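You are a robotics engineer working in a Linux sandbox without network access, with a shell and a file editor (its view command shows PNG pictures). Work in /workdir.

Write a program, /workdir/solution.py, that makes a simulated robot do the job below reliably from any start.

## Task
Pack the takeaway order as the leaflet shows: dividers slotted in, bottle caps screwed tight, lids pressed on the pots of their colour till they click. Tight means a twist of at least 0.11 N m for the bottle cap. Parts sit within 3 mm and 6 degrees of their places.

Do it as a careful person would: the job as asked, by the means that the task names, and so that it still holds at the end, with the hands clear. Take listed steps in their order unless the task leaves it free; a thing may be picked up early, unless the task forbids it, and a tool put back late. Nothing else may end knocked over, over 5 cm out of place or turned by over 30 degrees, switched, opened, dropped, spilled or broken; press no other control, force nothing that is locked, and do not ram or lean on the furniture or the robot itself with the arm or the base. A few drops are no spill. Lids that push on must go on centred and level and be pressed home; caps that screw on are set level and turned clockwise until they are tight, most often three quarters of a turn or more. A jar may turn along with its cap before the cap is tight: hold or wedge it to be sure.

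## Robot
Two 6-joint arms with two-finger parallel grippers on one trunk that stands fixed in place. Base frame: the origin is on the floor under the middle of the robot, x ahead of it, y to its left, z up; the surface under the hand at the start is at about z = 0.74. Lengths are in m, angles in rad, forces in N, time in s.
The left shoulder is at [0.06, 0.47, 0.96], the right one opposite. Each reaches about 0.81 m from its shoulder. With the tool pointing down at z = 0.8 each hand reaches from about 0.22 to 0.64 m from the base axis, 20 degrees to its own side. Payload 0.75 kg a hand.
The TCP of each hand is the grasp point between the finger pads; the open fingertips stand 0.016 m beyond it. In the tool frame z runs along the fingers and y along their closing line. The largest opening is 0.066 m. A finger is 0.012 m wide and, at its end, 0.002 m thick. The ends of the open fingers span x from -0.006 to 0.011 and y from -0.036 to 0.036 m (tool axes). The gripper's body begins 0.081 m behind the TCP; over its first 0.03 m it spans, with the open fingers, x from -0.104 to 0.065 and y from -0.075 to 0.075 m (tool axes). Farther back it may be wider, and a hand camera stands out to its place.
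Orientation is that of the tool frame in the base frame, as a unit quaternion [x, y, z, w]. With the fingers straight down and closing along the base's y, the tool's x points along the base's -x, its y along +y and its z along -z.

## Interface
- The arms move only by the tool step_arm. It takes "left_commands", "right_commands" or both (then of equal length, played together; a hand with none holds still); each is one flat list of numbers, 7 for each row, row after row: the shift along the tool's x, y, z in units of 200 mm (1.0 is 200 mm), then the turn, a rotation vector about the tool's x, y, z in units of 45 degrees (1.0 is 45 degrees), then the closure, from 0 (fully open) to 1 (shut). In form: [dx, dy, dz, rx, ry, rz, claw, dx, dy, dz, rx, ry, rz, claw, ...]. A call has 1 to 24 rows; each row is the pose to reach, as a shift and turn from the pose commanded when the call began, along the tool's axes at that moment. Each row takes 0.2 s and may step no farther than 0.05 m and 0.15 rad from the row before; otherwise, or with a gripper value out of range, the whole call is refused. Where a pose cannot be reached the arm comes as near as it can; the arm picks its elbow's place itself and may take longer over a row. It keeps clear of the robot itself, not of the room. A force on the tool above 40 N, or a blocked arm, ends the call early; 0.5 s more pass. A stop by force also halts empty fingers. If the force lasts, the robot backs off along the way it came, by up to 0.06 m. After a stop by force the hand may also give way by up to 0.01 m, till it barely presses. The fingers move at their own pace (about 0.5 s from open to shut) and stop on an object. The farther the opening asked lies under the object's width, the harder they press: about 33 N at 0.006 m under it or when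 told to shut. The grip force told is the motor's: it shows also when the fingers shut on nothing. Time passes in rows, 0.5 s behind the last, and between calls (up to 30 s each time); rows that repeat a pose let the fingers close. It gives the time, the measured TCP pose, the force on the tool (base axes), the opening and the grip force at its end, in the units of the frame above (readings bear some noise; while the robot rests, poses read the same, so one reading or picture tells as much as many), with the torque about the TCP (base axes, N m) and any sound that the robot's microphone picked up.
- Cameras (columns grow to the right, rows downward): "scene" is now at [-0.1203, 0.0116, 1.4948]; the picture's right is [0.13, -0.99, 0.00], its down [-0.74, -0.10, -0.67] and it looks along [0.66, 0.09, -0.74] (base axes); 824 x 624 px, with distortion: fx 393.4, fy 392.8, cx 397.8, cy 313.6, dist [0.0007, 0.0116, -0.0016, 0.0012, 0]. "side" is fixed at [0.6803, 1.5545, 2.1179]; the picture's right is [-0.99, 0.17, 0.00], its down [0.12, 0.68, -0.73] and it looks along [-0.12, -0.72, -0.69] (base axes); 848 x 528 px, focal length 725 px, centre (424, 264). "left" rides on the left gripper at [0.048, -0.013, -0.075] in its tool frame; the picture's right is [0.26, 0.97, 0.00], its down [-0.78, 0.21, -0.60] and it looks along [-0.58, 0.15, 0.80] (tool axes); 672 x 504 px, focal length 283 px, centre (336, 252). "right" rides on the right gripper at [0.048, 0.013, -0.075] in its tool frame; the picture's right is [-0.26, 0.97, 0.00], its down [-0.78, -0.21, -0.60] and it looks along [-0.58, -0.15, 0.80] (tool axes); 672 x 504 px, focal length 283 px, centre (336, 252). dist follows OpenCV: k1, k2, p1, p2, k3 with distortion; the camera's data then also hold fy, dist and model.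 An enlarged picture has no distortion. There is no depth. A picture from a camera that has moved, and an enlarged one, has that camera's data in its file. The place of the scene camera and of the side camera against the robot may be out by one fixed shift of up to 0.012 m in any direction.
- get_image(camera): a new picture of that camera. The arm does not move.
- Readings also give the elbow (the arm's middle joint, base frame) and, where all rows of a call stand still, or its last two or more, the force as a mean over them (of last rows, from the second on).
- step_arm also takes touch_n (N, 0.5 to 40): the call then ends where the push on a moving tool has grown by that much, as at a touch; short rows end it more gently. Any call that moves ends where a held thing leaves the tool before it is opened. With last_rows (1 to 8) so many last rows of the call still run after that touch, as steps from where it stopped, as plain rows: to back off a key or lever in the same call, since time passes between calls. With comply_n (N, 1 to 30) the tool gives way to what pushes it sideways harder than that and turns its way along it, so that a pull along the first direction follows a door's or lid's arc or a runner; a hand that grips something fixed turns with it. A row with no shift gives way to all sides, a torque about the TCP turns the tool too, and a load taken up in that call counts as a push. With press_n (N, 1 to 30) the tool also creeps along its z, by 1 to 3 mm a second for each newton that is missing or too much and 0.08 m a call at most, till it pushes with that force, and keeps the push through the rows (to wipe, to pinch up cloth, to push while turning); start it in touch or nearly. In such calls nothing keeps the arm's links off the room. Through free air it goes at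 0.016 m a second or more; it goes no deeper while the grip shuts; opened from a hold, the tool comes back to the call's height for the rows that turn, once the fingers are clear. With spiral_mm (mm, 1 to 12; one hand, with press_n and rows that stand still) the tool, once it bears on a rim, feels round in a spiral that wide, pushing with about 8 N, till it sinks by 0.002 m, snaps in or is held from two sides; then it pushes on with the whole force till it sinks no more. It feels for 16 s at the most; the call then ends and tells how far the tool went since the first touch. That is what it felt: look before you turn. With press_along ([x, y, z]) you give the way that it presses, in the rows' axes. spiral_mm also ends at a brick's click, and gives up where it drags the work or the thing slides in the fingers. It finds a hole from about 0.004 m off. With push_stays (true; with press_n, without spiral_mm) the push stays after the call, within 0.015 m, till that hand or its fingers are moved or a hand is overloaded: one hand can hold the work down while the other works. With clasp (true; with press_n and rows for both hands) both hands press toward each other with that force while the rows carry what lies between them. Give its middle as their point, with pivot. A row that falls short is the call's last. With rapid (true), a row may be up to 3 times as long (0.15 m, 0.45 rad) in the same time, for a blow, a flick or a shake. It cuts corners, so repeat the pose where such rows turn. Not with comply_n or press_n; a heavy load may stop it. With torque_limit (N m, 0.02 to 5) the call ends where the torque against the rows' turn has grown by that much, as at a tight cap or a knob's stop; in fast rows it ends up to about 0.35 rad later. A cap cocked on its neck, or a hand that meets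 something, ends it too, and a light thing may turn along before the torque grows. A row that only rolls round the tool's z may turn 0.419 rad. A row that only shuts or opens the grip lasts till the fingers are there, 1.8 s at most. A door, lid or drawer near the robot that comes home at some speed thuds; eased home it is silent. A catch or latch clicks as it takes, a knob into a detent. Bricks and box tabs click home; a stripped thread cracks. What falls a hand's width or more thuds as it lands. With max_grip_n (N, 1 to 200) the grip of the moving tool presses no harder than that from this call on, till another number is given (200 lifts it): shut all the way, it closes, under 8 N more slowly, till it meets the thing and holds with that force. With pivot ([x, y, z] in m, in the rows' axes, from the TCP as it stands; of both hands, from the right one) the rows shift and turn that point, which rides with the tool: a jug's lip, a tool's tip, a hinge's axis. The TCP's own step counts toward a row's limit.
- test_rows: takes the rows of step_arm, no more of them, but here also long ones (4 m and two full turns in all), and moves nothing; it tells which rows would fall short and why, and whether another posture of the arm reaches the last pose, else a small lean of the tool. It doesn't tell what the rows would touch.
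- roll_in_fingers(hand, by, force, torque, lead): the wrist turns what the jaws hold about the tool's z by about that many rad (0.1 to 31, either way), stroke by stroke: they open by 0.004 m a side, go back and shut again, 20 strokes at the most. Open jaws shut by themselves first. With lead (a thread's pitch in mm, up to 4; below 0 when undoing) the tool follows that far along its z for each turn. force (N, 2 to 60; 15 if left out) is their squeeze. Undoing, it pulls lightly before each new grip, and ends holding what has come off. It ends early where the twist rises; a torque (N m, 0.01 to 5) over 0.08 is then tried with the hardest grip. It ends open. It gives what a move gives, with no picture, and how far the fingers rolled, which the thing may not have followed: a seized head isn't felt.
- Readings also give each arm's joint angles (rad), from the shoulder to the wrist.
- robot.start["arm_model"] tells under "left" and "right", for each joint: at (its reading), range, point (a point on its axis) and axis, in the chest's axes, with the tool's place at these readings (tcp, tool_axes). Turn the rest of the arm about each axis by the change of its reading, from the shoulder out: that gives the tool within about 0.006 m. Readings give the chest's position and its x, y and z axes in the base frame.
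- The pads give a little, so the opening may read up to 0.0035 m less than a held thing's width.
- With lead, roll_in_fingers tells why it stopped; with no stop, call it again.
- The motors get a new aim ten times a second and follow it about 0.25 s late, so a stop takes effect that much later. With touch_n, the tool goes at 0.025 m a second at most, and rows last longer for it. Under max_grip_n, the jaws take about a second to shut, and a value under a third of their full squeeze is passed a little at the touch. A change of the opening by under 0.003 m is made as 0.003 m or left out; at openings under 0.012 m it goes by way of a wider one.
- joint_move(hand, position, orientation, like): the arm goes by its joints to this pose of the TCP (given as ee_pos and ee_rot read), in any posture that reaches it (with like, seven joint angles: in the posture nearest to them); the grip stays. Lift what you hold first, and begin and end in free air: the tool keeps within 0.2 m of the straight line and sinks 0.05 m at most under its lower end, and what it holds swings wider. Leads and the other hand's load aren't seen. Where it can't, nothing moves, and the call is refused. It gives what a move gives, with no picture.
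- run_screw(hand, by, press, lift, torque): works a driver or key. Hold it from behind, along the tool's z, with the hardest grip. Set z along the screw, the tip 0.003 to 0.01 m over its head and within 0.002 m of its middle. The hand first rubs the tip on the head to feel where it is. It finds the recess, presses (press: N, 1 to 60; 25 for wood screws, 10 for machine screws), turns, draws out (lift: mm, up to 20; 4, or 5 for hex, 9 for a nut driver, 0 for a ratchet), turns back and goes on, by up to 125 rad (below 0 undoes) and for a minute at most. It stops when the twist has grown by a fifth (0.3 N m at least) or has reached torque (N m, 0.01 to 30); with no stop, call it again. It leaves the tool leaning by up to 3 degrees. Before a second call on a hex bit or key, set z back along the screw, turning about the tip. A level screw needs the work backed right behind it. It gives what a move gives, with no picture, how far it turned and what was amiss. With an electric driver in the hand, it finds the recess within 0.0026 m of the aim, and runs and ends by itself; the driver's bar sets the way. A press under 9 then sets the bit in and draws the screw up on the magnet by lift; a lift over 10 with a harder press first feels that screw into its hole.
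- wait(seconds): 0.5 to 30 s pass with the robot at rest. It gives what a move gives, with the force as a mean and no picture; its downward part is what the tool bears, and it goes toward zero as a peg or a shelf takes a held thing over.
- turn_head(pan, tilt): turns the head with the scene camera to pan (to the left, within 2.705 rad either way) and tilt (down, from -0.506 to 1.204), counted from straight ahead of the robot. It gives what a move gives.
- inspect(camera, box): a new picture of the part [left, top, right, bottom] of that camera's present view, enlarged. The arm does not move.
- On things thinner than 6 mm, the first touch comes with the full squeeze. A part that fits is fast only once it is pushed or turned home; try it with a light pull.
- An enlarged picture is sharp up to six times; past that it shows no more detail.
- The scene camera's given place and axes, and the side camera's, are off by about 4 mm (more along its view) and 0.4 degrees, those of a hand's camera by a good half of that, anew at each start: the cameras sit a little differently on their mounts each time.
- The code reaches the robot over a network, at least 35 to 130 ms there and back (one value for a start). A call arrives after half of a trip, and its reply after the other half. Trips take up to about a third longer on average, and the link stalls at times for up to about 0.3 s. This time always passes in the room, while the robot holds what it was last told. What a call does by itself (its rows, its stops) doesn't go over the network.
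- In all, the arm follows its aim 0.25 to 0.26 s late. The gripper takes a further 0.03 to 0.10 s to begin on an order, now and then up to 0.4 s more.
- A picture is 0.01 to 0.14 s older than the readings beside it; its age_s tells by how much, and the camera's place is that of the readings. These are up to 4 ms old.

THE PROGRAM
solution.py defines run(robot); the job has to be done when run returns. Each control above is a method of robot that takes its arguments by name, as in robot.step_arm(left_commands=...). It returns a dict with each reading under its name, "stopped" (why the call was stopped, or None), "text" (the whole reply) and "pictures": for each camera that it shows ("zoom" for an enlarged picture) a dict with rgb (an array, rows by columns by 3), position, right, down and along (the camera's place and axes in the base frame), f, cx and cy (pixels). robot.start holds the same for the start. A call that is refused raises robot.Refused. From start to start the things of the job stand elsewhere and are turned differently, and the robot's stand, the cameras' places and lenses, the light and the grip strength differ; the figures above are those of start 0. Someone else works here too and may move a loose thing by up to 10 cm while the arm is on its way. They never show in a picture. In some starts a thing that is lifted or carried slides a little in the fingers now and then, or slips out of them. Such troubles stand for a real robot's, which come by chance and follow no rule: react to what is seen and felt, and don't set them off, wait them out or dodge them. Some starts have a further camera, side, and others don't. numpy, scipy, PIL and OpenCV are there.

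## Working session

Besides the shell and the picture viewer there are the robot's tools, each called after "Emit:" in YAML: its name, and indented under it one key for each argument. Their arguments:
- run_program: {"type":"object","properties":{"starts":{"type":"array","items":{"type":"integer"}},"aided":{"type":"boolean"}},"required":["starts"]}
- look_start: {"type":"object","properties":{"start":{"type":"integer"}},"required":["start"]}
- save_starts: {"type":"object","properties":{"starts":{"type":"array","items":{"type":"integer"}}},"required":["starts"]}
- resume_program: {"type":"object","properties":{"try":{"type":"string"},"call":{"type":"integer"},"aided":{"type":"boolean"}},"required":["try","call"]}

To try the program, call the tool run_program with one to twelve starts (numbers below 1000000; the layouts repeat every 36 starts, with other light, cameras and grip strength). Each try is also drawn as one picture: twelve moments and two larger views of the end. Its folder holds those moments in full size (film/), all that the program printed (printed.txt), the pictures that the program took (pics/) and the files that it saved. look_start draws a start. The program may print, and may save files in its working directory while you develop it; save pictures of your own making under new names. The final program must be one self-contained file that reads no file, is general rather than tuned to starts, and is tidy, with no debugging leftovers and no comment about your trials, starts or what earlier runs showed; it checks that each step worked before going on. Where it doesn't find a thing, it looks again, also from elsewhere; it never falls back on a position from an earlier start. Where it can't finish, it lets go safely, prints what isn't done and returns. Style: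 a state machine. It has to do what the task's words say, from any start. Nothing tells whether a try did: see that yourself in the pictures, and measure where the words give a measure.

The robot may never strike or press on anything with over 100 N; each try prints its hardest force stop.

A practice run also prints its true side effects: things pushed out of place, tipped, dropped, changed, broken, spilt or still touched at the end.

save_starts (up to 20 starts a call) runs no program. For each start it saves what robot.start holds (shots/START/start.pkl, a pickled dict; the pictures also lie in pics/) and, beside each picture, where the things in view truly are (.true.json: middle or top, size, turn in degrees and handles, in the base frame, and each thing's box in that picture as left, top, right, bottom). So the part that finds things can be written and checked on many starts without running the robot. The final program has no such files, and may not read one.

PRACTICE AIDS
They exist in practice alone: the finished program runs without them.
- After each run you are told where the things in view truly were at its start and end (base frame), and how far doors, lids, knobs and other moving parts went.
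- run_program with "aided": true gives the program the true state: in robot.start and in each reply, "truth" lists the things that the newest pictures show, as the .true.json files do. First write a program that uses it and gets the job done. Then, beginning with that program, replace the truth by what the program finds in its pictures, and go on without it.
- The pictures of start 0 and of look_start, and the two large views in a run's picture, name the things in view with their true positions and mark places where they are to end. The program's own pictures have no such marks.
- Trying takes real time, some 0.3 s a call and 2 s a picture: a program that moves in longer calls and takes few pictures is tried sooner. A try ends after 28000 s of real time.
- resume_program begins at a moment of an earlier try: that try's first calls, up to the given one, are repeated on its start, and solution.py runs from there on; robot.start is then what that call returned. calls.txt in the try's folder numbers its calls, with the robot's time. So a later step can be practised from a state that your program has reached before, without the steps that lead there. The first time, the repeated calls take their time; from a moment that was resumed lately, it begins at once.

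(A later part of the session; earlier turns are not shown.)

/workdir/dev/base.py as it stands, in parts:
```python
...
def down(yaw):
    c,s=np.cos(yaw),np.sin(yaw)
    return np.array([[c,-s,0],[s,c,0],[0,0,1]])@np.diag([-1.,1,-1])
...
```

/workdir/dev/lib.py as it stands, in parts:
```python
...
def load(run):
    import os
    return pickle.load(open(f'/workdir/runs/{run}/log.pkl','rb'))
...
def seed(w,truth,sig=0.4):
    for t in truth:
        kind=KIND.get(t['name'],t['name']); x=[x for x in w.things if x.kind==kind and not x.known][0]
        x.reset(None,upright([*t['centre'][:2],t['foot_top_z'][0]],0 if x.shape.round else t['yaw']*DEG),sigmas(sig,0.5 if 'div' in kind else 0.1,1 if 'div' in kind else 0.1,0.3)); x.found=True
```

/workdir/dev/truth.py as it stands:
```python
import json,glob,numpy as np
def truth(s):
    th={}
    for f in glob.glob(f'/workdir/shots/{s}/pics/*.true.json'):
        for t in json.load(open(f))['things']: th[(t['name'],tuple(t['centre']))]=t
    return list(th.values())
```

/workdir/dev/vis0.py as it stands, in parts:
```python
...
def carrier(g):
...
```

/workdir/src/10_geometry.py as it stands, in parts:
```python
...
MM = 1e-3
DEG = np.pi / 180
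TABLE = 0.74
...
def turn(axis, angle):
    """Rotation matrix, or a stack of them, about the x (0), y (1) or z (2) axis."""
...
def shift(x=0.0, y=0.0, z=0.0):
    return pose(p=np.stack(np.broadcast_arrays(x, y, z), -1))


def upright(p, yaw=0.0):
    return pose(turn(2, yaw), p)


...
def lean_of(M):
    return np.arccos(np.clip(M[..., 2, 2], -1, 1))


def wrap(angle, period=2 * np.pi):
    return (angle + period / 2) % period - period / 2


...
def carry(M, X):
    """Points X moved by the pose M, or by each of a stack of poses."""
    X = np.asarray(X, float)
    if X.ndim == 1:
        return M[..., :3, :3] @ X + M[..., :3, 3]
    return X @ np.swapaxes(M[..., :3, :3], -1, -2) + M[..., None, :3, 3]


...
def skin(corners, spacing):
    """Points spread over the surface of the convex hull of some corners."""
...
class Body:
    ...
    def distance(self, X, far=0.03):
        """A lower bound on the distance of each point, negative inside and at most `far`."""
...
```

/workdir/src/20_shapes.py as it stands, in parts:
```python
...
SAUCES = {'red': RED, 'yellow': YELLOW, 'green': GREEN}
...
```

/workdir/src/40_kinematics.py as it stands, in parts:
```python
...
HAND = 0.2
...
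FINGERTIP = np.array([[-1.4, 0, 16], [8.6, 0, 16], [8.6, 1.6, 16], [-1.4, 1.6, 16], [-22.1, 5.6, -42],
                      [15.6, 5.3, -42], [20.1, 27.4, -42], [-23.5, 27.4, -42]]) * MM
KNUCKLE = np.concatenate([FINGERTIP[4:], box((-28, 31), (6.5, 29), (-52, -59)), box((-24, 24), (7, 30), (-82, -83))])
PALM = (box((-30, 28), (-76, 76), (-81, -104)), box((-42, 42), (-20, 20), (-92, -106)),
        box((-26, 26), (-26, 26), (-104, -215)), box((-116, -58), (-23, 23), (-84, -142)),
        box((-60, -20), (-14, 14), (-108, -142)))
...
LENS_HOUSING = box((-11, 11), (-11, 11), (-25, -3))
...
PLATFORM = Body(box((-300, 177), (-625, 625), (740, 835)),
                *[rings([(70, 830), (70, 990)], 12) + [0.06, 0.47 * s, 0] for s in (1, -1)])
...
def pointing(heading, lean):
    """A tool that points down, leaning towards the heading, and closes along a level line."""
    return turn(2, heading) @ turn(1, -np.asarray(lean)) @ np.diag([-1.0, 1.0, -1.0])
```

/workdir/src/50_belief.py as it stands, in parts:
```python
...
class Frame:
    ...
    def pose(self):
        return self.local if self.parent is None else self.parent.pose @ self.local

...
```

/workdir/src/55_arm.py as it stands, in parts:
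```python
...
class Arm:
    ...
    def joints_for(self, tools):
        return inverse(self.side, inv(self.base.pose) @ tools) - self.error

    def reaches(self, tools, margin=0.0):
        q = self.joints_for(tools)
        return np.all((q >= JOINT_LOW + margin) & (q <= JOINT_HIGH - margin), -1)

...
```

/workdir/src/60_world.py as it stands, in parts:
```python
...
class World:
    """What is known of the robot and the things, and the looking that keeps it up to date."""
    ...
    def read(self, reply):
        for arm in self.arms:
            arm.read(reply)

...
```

```bash
cd /workdir && python3 - <<'E'
p='src/40_kinematics.py'; s=open(p).read()
s+='''

def heading_of(tool):
    return np.arctan2(-tool[..., 0, 1], tool[..., 1, 1])
'''
open(p,'w').write(s)
E
cat > src/70_planning.py <<'E'


# ---------------------------------------------------------------------------------------------------- planning

PAD = np.array([3.6, 0, 14]) * MM       # middle of the fingertips' pads, in the tool's frame
FINGER_POINTS = np.concatenate([skin(FINGERTIP, 5 * MM), skin(KNUCKLE, 12 * MM)])
PALM_POINTS = np.concatenate([skin(part, 18 * MM) for part in PALM])
LEANS = np.array([0, 8, -8, 15, -15, 22, -22, 29, -29, 36, 43, 50]) * DEG
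HEADINGS = np.arange(48) * np.pi / 24
FLIPS = np.array([0, np.pi])


@dataclass
class Grip:
    """How a kind of thing is held. Lengths are in millimetres."""
    width: float
    height: float               # of the fingertips above its foot
    force: float
    spare: float                # by how much the fingers are wider as they come
    slack: float                # and as they leave
    offsets: tuple = (0,)       # places along its length
    lean: float = 50

    def grasps(self):
        """Poses of the tool in the thing's frame, and how awkward each is."""
        lean, offset = (v.ravel() for v in np.meshgrid(LEANS[np.abs(LEANS) <= self.lean * DEG + 1e-6], self.offsets))
        R = pointing(0 * lean, lean)
        pads = np.c_[offset, 0 * offset, self.height + 2 * np.cos(lean) + 5 * np.abs(np.sin(lean))] * MM
        return pose(R, pads - R @ PAD), (lean / (22 * DEG)) ** 2 + (offset / 30) ** 2


GRIPS = {
    'long divider': Grip(3, 22, 30, 18, 9, (0, 16, -16, 48, -48, 62, -62)),
    'short divider': Grip(3, 22, 30, 18, 9, (16, -16, 22, -22, 30, -30, 40, -40, 50, -50)),
    'toast': Grip(29, 52, 5, 24, 12, (0, 12, -12, 24, -24)),
    'bottle': Grip(54, 62, 25, 12, 9),
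    'cap': Grip(36, 3, 20, 18, 10),
    **{c + ' pot': Grip(51, 39, 12, 14, 7) for c in SAUCES},
    **{c + ' lid': Grip(58.5, 2, 12, 7.5, 5) for c in SAUCES},
}


def finger_points(opening):
    half = FINGER_POINTS + [0, opening / 2, 0]
    return np.concatenate([half, half * [1, -1, 1]])


def palm_points(arm):
    return np.concatenate([PALM_POINTS, carry(arm.camera.local, skin(LENS_HOUSING, 11 * MM))])


def clearance(poses, points, obstacles, far=0.03):
    """The least distance between some points, at each of their poses, and the obstacles; at most `far`."""
    least = np.full(len(poses), far)
    middle = (points.min(0) + points.max(0)) / 2
    centres, radius = carry(poses, middle), norm(points - middle, axis=1).max()
    for body, M in obstacles:
        near = body.distance(carry(inv(M), centres), radius + far) < radius + far
        if near.any():
            distances = body.distance(carry(inv(M) @ poses[near], points), far)
            least[near] = np.minimum(least[near], distances.min(1))
    return least


def reach_cost(arm, tools, rise):
    """How awkward it is for an arm to hold the tool at each pose and to lift it from there; infinite if it can't."""
    q = arm.joints_for(tools)
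    fine = arm.reaches(tools, 0.07) & arm.reaches(shift(z=rise) @ tools, 0.03)
    return np.where(fine, (np.maximum(1.0 - q[..., 2], 0) / 0.25) ** 2 + (q[..., 5] / 2.2) ** 2, np.inf)


def stance_cost(arm, tools, opening, obstacles, target, rise):
    """Like reach_cost, with what a narrow space around the hand adds. The fingers may come near the target."""
    cost = reach_cost(arm, tools, rise)
    fine = np.isfinite(cost)
    if fine.any():
        poses, palm, fingers = tools[fine], palm_points(arm), finger_points(opening)
        upper = np.concatenate([palm, fingers[fingers[:, 2] < -0.03]])
        room = np.min([clearance(poses, fingers, obstacles, 0.012),
                       clearance(poses, palm, obstacles + [target], 0.016) - 4 * MM,
                       carry(poses, upper)[..., 2].min(1) - TABLE - 4 * MM], 0)
        cost[fine] += np.where(room > 1 * MM, (np.maximum(9 * MM - room, 0) / (2.5 * MM)) ** 2, np.inf)
    return cost


def stances(arm, thing, M, opening, obstacles, rise):
    """For each grasp of a thing that stands at M, the cost of its best heading, and that heading."""
    grasps, _ = GRIPS[thing.kind].grasps()
    turns = HEADINGS if thing.shape.round else FLIPS
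    tools = M @ upright((0, 0, 0), turns)[None] @ grasps[:, None]
    cost = stance_cost(arm, tools.reshape(-1, 4, 4), opening * MM, obstacles, (thing.shape.body, M), rise)
    cost = cost.reshape(len(grasps), -1)
    return cost.min(1), turns[cost.argmin(1)]


@dataclass
class Plan:
    cost: float
    arm: Arm = None
    grasp: np.ndarray = None    # the tool in the thing's frame
    turn: float = 0.0           # of the thing about its own axis, against its goal's pose


def best_plan(arm, thing, picking, setting):
    """Joins the stances at both ends of a move into the cheapest plan."""
    grasps, awkward = GRIPS[thing.kind].grasps()
    cost = awkward + picking[0] + setting[0]
    k = cost.argmin()
    return Plan(cost[k], arm, upright((0, 0, 0), picking[1][k]) @ grasps[k], setting[1][k] - picking[1][k])


def sweep(arm, a, b, count):
    """Poses from a to b, swung round the shoulder, that tip nothing which is upright at both ends."""
    centre, ends = arm.base.position, []
    for tool in (a, b):
        x, y, z = carry(tool, [0, 0, -HAND]) - centre
        bearing = np.arctan2(y, x)
        ends.append([bearing, np.hypot(x, y), z, bearing + wrap(heading_of(tool) - bearing)])
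    t = np.linspace(0, 1, count)[:, None]
    bearing, radius, z, heading = ((1 - t) * ends[0] + t * ends[1]).T
    first, last = (turn(2, -end[3]) @ tool[:3, :3] for end, tool in zip(ends, (a, b)))
    R = turn(2, heading) @ first @ Rotation.from_rotvec(t * Rotation.from_matrix(first.T @ last).as_rotvec()).as_matrix()
    wrist = centre + np.c_[radius * np.cos(bearing), radius * np.sin(bearing), z]
    return pose(R, wrist + HAND * R[..., 2])


def find_path(arm, goal, load, obstacles):
    """A way to a pose of the tool: straight up, across above everything, and straight down. None if there is none."""
    start = arm.pose
    points = np.concatenate([finger_points(arm.opening)[::2], palm_points(arm), load])
    count = 3 + int(max(norm((goal - start)[:3, 3]) / 0.015, np.abs(arm.joints_for(goal) - arm.reading).max() / 0.06))
    across = sweep(arm, start, goal, count)
    inwards = arm.base.position - across[:, :3, 3]
    inwards = inwards * [1, 1, 0] / norm(inwards[:, :2], axis=1)[:, None]
    along = np.linspace(0, 1, count)
    hump = np.clip(4 * np.minimum(along, 1 - along), 0, 1)
    for margin in (0.025, 0.015, 0.008, 0.004):
        for retreat in (0.0, 0.04, 0.09, 0.16):
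            path = pose(p=retreat * hump[:, None] * inwards) @ across
            lifts = np.zeros(count)
            for _ in range(30):
                poses = shift(z=lifts) @ path
                room = np.minimum(clearance(poses, points, obstacles), carry(poses, points)[..., 2].min(1) - TABLE)
                if room.min() >= margin:
                    break
                lifts[room < margin] += 0.01
            heights = arch(path[:, 2, 3] + lifts)
            path = shift(z=heights - path[:, 2, 3]) @ path
            if room.min() >= margin and arm.reaches(path).all():
                return [*path, goal]
    return None


def arch(heights):
    """The lowest curve above the heights that never sags, held level for a little longer round each peak."""
    padded = np.pad(heights, 1, 'edge')
    heights = np.max([padded[:-2], padded[1:-1], padded[2:]], 0)
    i, j, k = np.meshgrid(*[np.arange(len(heights))] * 3, indexing='ij', sparse=True)
    chords = heights[i] + (heights[j] - heights[i]) * (k - i) / np.maximum(j - i, 1)
    return np.where((i <= k) & (k <= j), chords, -np.inf).max((0, 1))
E
cat > /tmp/p1.py <<'E'
exec(open('/workdir/dev/lib.py').read())
exec(open('/workdir/dev/truth.py').read())
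print(len(FINGER_POINTS),len(PALM_POINTS))
class Fake:
    def __init__(s,n): s.start=pickle.load(open(f'/workdir/shots/{n}/start.pkl','rb'))
ORDER=[('long divider',0,0,0),('short divider',-32.5,0,90),('short divider',32.5,0,90),('toast',-117,0,90),('toast',117,0,90)]+[('bottle',x,32.5,0) for x in(-65,0,65)]+[('cap',x,32.5,0) for x in(-65,0,65)]+[(c+p,x,-32.5,0) for p in(' pot',' lid') for c,x in zip(SAUCES,(-65,0,65))]
for n in map(int,sys.argv[1:]):
    w=World(Fake(n))
    for t in w.things: t.found=False
    tr=truth(n); seed(w,tr)
    for flip in (0,np.pi):
        t0=time.time(); C=w.carrier.pose@upright((0,0,0),flip); obs=[(PLATFORM,np.eye(4)),(w.carrier.shape.body,C)]; out=[]
        for kind,x,y,yaw in ORDER:
            th=[t for t in w.things if t.kind==kind][0]; g=GRIPS[kind]; z={'cap':112,'lid':48}.get(kind[-3:],3)
            M=C@upright(np.array([x,y,z])*MM,yaw*DEG); r=[]
            for a in w.arms:
                c,h=stances(a,th,M,g.width+g.slack,obs,0.05); G,aw=g.grasps(); k=(c+aw).argmin(); r.append('%.0f@%.0f'%((c+aw)[k],lean_of(G[k]@pose(turn(0,np.pi)))/DEG) if np.isfinite(c[k]) else '-')
            out.append('/'.join(r)); obs.append((th.shape.body,M))
        print(n,'%.1fs'%(time.time()-t0),' '.join(out))
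E
python3 /tmp/p1.py 0 1 2 3
```

```text
303 270
0 1.8s 0@0/2@22 1@0/- 1@8/2@22 0@0/- 4@29/0@0 0@0/5@43 0@8/2@29 1@15/1@15 0@0/5@43 0@8/2@29 1@22/1@22 2@15/3@36 2@15/2@22 2@22/4@8 2@8/4@36 2@8/3@22 3@22/3@8
0 1.7s 0@0/2@22 1@8/2@22 1@0/- 4@29/0@0 0@0/- 0@8/0@8 0@0/1@22 0@0/6@36 0@8/0@8 0@0/1@22 0@0/3@36 9@29/- 2@8/- 2@8/- 11@22/- 2@0/- 2@8/-
1 1.8s 0@0/3@29 1@0/- 1@0/- 0@8/1@8 0@0/- 0@0/1@15 0@0/4@29 0@0/- 0@0/1@22 0@0/3@36 0@0/- 4@8/- 2@8/- 2@8/- 4@8/- 2@0/- 2@8/-
1 2.0s 0@0/3@29 1@0/- 1@0/- 0@0/- 0@8/1@8 0@0/- 0@0/3@36 0@8/1@22 0@0/- 0@0/4@36 0@8/1@22 2@15/- 2@15/5@36 2@22/- 3@8/- 2@8/5@36 3@22/-
2 2.0s 0@0/- 1@8/1@22 1@8/1@22 -/2@29 0@0/2@22 0@8/2@22 0@0/1@22 0@0/10@29 0@8/1@22 0@0/1@22 0@0/1@22 2@22/- 2@15/- 2@8/- 3@22/- 2@8/- 2@8/-
2 1.9s 0@0/- 1@8/1@22 1@8/1@22 0@0/2@22 -/2@29 0@0/5@43 0@0/4@43 0@0/- 0@0/3@36 0@0/3@36 0@8/3@36 2@15/2@22 1@8/2@22 2@22/2@22 2@8/3@22 2@0/3@22 3@8/3@22
3 1.0s 1@15/3@29 1@8/- 3@29/2@22 0@0/- -/0@8 1@15/5@50 2@22/3@36 12@36/1@22 1@15/6@50 2@22/3@36 3@36/1@22 2@15/4@36 2@15/2@22 2@22/11@22 2@8/5@36 2@8/3@22 3@22/14@36
3 0.8s 1@15/3@29 3@29/2@22 1@8/- -/0@8 0@0/- 1@22/0@8 0@15/2@22 0@0/7@36 2@29/1@15 1@15/1@22 0@8/3@36 -/- -/- -/- -/- -/- -/-
```

```bash
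cd /workdir && wc -l src/*.py dev/*.py && cat src/10_geometry.py src/20_shapes.py
```

```text
  140 src/10_geometry.py
  147 src/20_shapes.py
  285 src/30_vision.py
   74 src/40_kinematics.py
  121 src/50_belief.py
  146 src/55_arm.py
  211 src/60_world.py
  160 src/70_planning.py
   48 dev/base.py
   26 dev/kin0.py
   72 dev/lib.py
   10 dev/mont.py
   21 dev/rec.py
    6 dev/truth.py
   78 dev/vis0.py
   31 dev/x_cal.py
   20 dev/x_step.py
   13 dev/x_survey.py
 1609 total
"""Packs the takeaway order into its carrier, in the order of the leaflet.

Every part has a small geometric model. The edges of these models are fitted to the pictures, and one Kalman
filter keeps the poses of the parts, the cameras' mounts and the errors of the arms' joints. A planner chooses arm,
grasp and path. A state machine takes each part through find, pick, carry, set, fasten and check.
"""
import itertools
from dataclasses import dataclass

import cv2
import numpy as np
from numpy.linalg import inv, norm
from scipy.spatial import ConvexHull
from scipy.spatial.transform import Rotation

MM = 1e-3
DEG = np.pi / 180
TABLE = 0.74


# ---------------------------------------------------------------------------------------------------- geometry

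def turn(axis, angle):
    """Rotation matrix, or a stack of them, about the x (0), y (1) or z (2) axis."""
    angle = np.asarray(angle, float)
    i, j = (axis + 1) % 3, (axis + 2) % 3
    R = np.zeros(angle.shape + (3, 3))
    R[..., axis, axis] = 1
    R[..., i, i] = R[..., j, j] = np.cos(angle)
    R[..., j, i] = np.sin(angle)
    R[..., i, j] = -np.sin(angle)
    return R


def pose(R=np.eye(3), p=(0, 0, 0)):
    R, p = np.asarray(R, float), np.asarray(p, float)
    M = np.zeros(np.broadcast_shapes(R.shape[:-2], p.shape[:-1]) + (4, 4))
    M[..., :3, :3], M[..., :3, 3], M[..., 3, 3] = R, p, 1
    return M


def shift(x=0.0, y=0.0, z=0.0):
    return pose(p=np.stack(np.broadcast_arrays(x, y, z), -1))


def upright(p, yaw=0.0):
    return pose(turn(2, yaw), p)


def yaw_of(M):
    return np.arctan2(M[..., 1, 0] - M[..., 0, 1], M[..., 0, 0] + M[..., 1, 1])


def lean_of(M):
    return np.arccos(np.clip(M[..., 2, 2], -1, 1))


def wrap(angle, period=2 * np.pi):
    return (angle + period / 2) % period - period / 2


def from_twist(x):
    return pose(Rotation.from_rotvec(x[..., 3:]).as_matrix(), x[..., :3])


def to_twist(M):
    return np.concatenate([M[..., :3, 3], Rotation.from_matrix(M[..., :3, :3]).as_rotvec()], -1)


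def adjoint(M):
    R = M[:3, :3]
    return np.block([[R, np.cross(M[:3, 3], R.T).T], [np.zeros((3, 3)), R]])


def carry(M, X):
    """Points X moved by the pose M, or by each of a stack of poses."""
    X = np.asarray(X, float)
    if X.ndim == 1:
        return M[..., :3, :3] @ X + M[..., :3, 3]
    return X @ np.swapaxes(M[..., :3, :3], -1, -2) + M[..., None, :3, 3]


def box(xs, ys, zs):
    """Corners of a box whose extents are given in millimetres."""
    return np.array(list(itertools.product(xs, ys, zs))) * MM


def rings(profile, count=24):
    """Points of a body of revolution whose (radius, height) pairs are given in millimetres."""
    a = np.arange(count) * 2 * np.pi / count
    return np.concatenate([np.c_[r * np.cos(a), r * np.sin(a), np.full(count, z)] for r, z in profile]) * MM


def skin(corners, spacing):
    """Points spread over the surface of the convex hull of some corners."""
    points = []
    for a, b, c in corners[ConvexHull(corners).simplices]:
        n = int(np.ceil(2 * max(norm(a - b), norm(b - c), norm(c - a)) / spacing))
        i, j = np.triu_indices(n + 1)
        points.append((np.outer(i, a) + np.outer(j - i, b) + np.outer(n - j, c)) / n)
    points = np.concatenate(points)
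    outermost = np.argsort(-norm(points - corners.mean(0), axis=1))
    points = np.concatenate([corners, points[outermost]])
    return points[np.unique(np.floor(points / spacing), axis=0, return_index=True)[1]]


class Body:
    """A union of convex parts, each kept as the planes that bound it."""

    def __init__(self, *parts):
        self.parts = parts
        planes = [np.unique(ConvexHull(part).equations.round(5), axis=0) for part in parts]
        self.starts = np.cumsum([0] + [len(p) for p in planes[:-1]])
        planes = np.concatenate(planes)
        self.normals, self.offsets = planes[:, :3].T, planes[:, 3]
        self.corners = np.concatenate(parts)
        self.low, self.high = self.corners.min(0), self.corners.max(0)
        self.middle, self.radius = (self.low + self.high) / 2, norm(self.high - self.low) / 2

    def distance(self, X, far=0.03):
        """A lower bound on the distance of each point, negative inside and at most `far`."""
        result = np.full(X.shape[:-1], far)
        near = np.all((X > self.low - far) & (X < self.high + far), -1)
        if near.any():
            depth = np.maximum.reduceat(X[near] @ self.normals + self.offsets, self.starts, 1)
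            result[near] = np.minimum(depth.min(1), far)
        return result

    def hides(self, eye, X, behind=False):
        """Whether the body lies on the line from the eye to each point, or also on its continuation."""
        ray = eye - X
        result = np.zeros(len(X), bool)
        near = norm(np.cross(self.middle - X, ray), axis=1) < self.radius * norm(ray, axis=1)
        if near.any():
            rate = ray[near] @ self.normals + 1e-12
            t = -(X[near] @ self.normals + self.offsets + 0.3 * MM) / rate
            enter = np.maximum.reduceat(np.where(rate < 0, t, -np.inf), self.starts, 1)
            leave = np.minimum.reduceat(np.where(rate > 0, t, np.inf), self.starts, 1)
            result[near] = ((enter < leave) & (enter < 1) & ((leave > 0) | behind)).any(1)
        return result


# ------------------------------------------------------------------------------------------------------ shapes
# A shape's origin is the middle of its foot, with z up and x along its length. Sizes are in millimetres.
# A visible edge names the colour channel that rises across it, towards its `inward` side.

LIGHT, WARM, BLUE, RED, YELLOW, GREEN, DARK, ANY = range(8)


def line(a, b, inward, channel, spacing=5.0):
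    """Edge samples along a straight line, as rows of point, tangent, inward direction and channel."""
    a, b = np.array(a, float), np.array(b, float)
    count = max(2, int(norm(b - a) / spacing))
    t = (np.arange(count)[:, None] + 0.5) / count
    rest = np.r_[(b - a) / norm(b - a), inward, channel]
    return np.c_[(a + t * (b - a)) * MM, np.tile(rest, (count, 1))]


def circle(radius, height, outward, up, channel, count=40):
    """Edge samples round the z axis; the channel rises along the given mix of outward and up."""
    a = np.arange(count) * 2 * np.pi / count
    c, s, one = np.cos(a), np.sin(a), np.ones(count)
    return np.c_[radius * MM * c, radius * MM * s, height * MM * one, -s, c, 0 * one,
                 outward * c, outward * s, up * one, channel * one]


def rounded_box(length, width, height, radius):
    steps = np.linspace(0, np.pi / 2, 4)
    ball = np.array([[np.cos(a) * np.cos(b), np.sin(a) * np.cos(b), np.sin(b)] for a in steps for b in steps])
    octant = np.unique((np.array([length, width, height]) / 2 - radius + radius * ball).round(6), axis=0)
    corners = np.concatenate([octant * signs for signs in itertools.product((1, -1), repeat=3)])
    return (corners + [0, 0, height / 2]) * MM


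@dataclass(eq=False)
class Shape:
    body: Body
    colour: str
    outlines: tuple = ()        # convex point sets, each with (lowest z, highest z, channel) bands of its outline
    edges: np.ndarray = None
    round: bool = False
    probes: np.ndarray = None   # points that show the shape's colour from wherever they are seen
    halo: np.ndarray = None     # points beside it that don't
    vagueness: float = 1.0      # how much less than usual its edges are to be trusted

    def __post_init__(self):
        self.size = self.body.high - self.body.low
        if self.probes is None:
            shell = skin(self.body.corners, self.body.radius / 2.2)
            inwards = self.body.middle - shell
            self.probes = shell + 3.5 * MM * inwards / norm(inwards, axis=1)[:, None]


def whole(channel):
    return ((-1000, 1000, channel),)


def turned_shape(profile, colour, channel, edges=None):
    return Shape(Body(rings(profile)), colour, ((rings(profile, 72), whole(channel)),), edges, True)


def carrier_shape():
    x, y, z, wall, inner = 138, 66.5, 34, 3, 96
    parts, edges = [box((-x, x), (-y, y), (0, FLOOR / MM))], []
    for s in (1, -1):
        parts += [box((-x, x), (s * y, s * (y - wall)), (0, z)), box((s * x, s * (x - wall)), (-y, y), (0, z))]
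        edges += [line((-x + 4, s * y, z), (x - 4, s * y, z), (0, -s, 0), WARM, 7),
                  line((-inner + 4, s * (y - wall), z), (inner - 4, s * (y - wall), z), (0, s, 0), WARM, 7),
                  line((s * x, -y + 4, z), (s * x, y - 4, z), (-s, 0, 0), WARM, 6),
                  line((s * (x - wall), -y + 6, z), (s * (x - wall), y - 6, z), (s, 0, 0), WARM, 6)]
        for u in (1, -1):
            parts.append(box((s * inner, s * (inner + wall)), (u * 1.9, u * y), (0, z)))
            edges += [line((s * inner, u * 6, z), (s * inner, u * (y - 6), z), (s, 0, 0), WARM, 6),
                      line((s * (inner + wall), u * 6, z), (s * (inner + wall), u * (y - 6), z), (-s, 0, 0), WARM, 6)]
    return Shape(Body(*parts), 'card', (), np.concatenate(edges))


def divider_shape(half, foot, top_slots):
    """A plate whose lower part is `foot` long from the middle, with slots from above or else one from below."""
    h, t, slot, step = 38, 1.5, 1.9, 16
    ends = [-half, *np.add.outer(top_slots, [-3.5, 3.5]).ravel(), half]
    edges = []
    for s in (1, -1):
        edges += [line((a + 1, s * t, h), (b - 1, s * t, h), (0, -s, 0), LIGHT, 4) for a, b in zip(ends[::2], ends[1::2])]
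        for u in (1, -1):
            edges += [line((u * half, s * t, step + 2), (u * half, s * t, h - 1), (1, 0, 0), ANY, 2.5),
                      line((u * foot, s * t, 4), (u * foot, s * t, step - 1), (1, 0, 0), ANY, 2.5),
                      line((u * 6, s * t, 0), (u * (foot - 4), s * t, 0), (0, 0, 1), ANY, 7)]
            edges += [line((x + u * slot, s * t, 21), (x + u * slot, s * t, 35), (1, 0, 0), ANY, 3.5) for x in top_slots]
            if not top_slots:
                edges.append(line((u * slot, s * t, 3), (u * slot, s * t, 17), (1, 0, 0), ANY, 3.5))
    body = Body(box((-half, half), (-t, t), (step, h)), box((-foot, foot), (-t, t), (0, step + 1)))
    return Shape(body, 'board', (), np.concatenate(edges))


def bottle_shape():
    belly = [(24, 0.8), (26.4, 2), (27.1, 4.5), (27.1, 78), (26.5, 85), (25, 92), (22.1, 99), (17.2, 106.3)]
    neck = [(15, 108), (15, 119), (14.4, 120)]
    outlines = ((rings(belly, 72), ((-1, 26, LIGHT), (40, 75, BLUE), (79, 105, LIGHT))),
                (rings(neck, 72), ((110, 121, LIGHT),)))
    edges = np.concatenate([circle(27, 76, 0, -1, BLUE, 60), circle(12.1, 120, 1, 0, LIGHT)])
    return Shape(Body(rings([(24, 0)] + belly[2:4] + belly[5:]), rings([(15, 106), (15, 120)])),
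                 'bottle', outlines, edges, True)


def toast_shape():
    core = np.concatenate([box((-56, 56), (-10.5, 10.5), (4, 76)), box((-52, 52), (-14.5, 14.5), (4, 76)),
                           box((-52, 52), (-10.5, 10.5), (0, 80))])
    return Shape(Body(core), 'toast', ((rounded_box(111.6, 28.6, 79.2, 4) + [0, 0, 0.6 * MM], whole(WARM)),))


def rack_shape():
    base = box((-85, 85), (-55, 55), (0, 7))
    body = Body(base, box((-50, -40), (-52, 52), (0, 20)), box((40, 50), (-52, 52), (0, 20)))
    return Shape(body, 'rack', ((base, whole(BLUE)),), probes=box(range(-81, 82, 27), range(-51, 52, 17), [5]),
                 vagueness=3.0)


def leaflet_shape():
    half, foot, top = 208, (0, 5), (150, 266)
    edges = [line((-half, *foot), (half, *foot), (0, 1, 1), LIGHT, 7)]
    edges += [line((s * half, *foot), (s * half, 60, 109), (-s, 0, 0), LIGHT, 5) for s in (1, -1)]
    corners = np.array([(s * half, y, z) for s in (1, -1) for y, z in (foot, top, (195, 0), (0, 0))]) * MM
    across = np.linspace(5 - half, half - 5, 16)
    probes = np.concatenate([box(across, [y], [z]) for y, z in ((4, 12), (20, 40), (40, 75))])
    halo = np.concatenate([box(across, [-8], [0]), box((-half - 8, half + 8), (0, 10, 20, 30), [15])])
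    return Shape(Body(corners), 'paper', (), np.concatenate(edges), probes=probes, halo=halo)


FLOOR = 3 * MM
SAUCES = {'red': RED, 'yellow': YELLOW, 'green': GREEN}
SHAPES = {
    'carrier': carrier_shape(),
    'leaflet': leaflet_shape(),
    'rack': rack_shape(),
    'long divider': divider_shape(99, 95.5, (-32.5, 32.5)),
    'short divider': divider_shape(63, 63, ()),
    'toast': toast_shape(),
    'bottle': bottle_shape(),
    'cap': turned_shape([(17.4, 0), (18, 2.3), (18.1, 13), (17.4, 14.6)], 'blue', BLUE),
    **{c + ' pot': turned_shape([(23.3, 0.3), (26.15, 50), (25.7, 51.6)], c, ch) for c, ch in SAUCES.items()},
    **{c + ' lid': turned_shape([(29.1, 0), (29.4, 8.5), (28.4, 9.9)], c, ch) for c, ch in SAUCES.items()},
}
# Colours against which a shape's edges can't be told.
ALIKE = {'card': ('toast',), 'board': ('toast', 'bottle', 'paper'), 'toast': ('toast', 'paper', 'yellow', 'red'),
         'bottle': ('bottle', 'toast', 'paper', 'board'), 'paper': (), 'rack': (), 'blue': ('blue', 'rack', 'paper'),
         'red': ('red', 'paper'), 'yellow': ('yellow', 'paper'), 'green': ('green', 'paper')}
```

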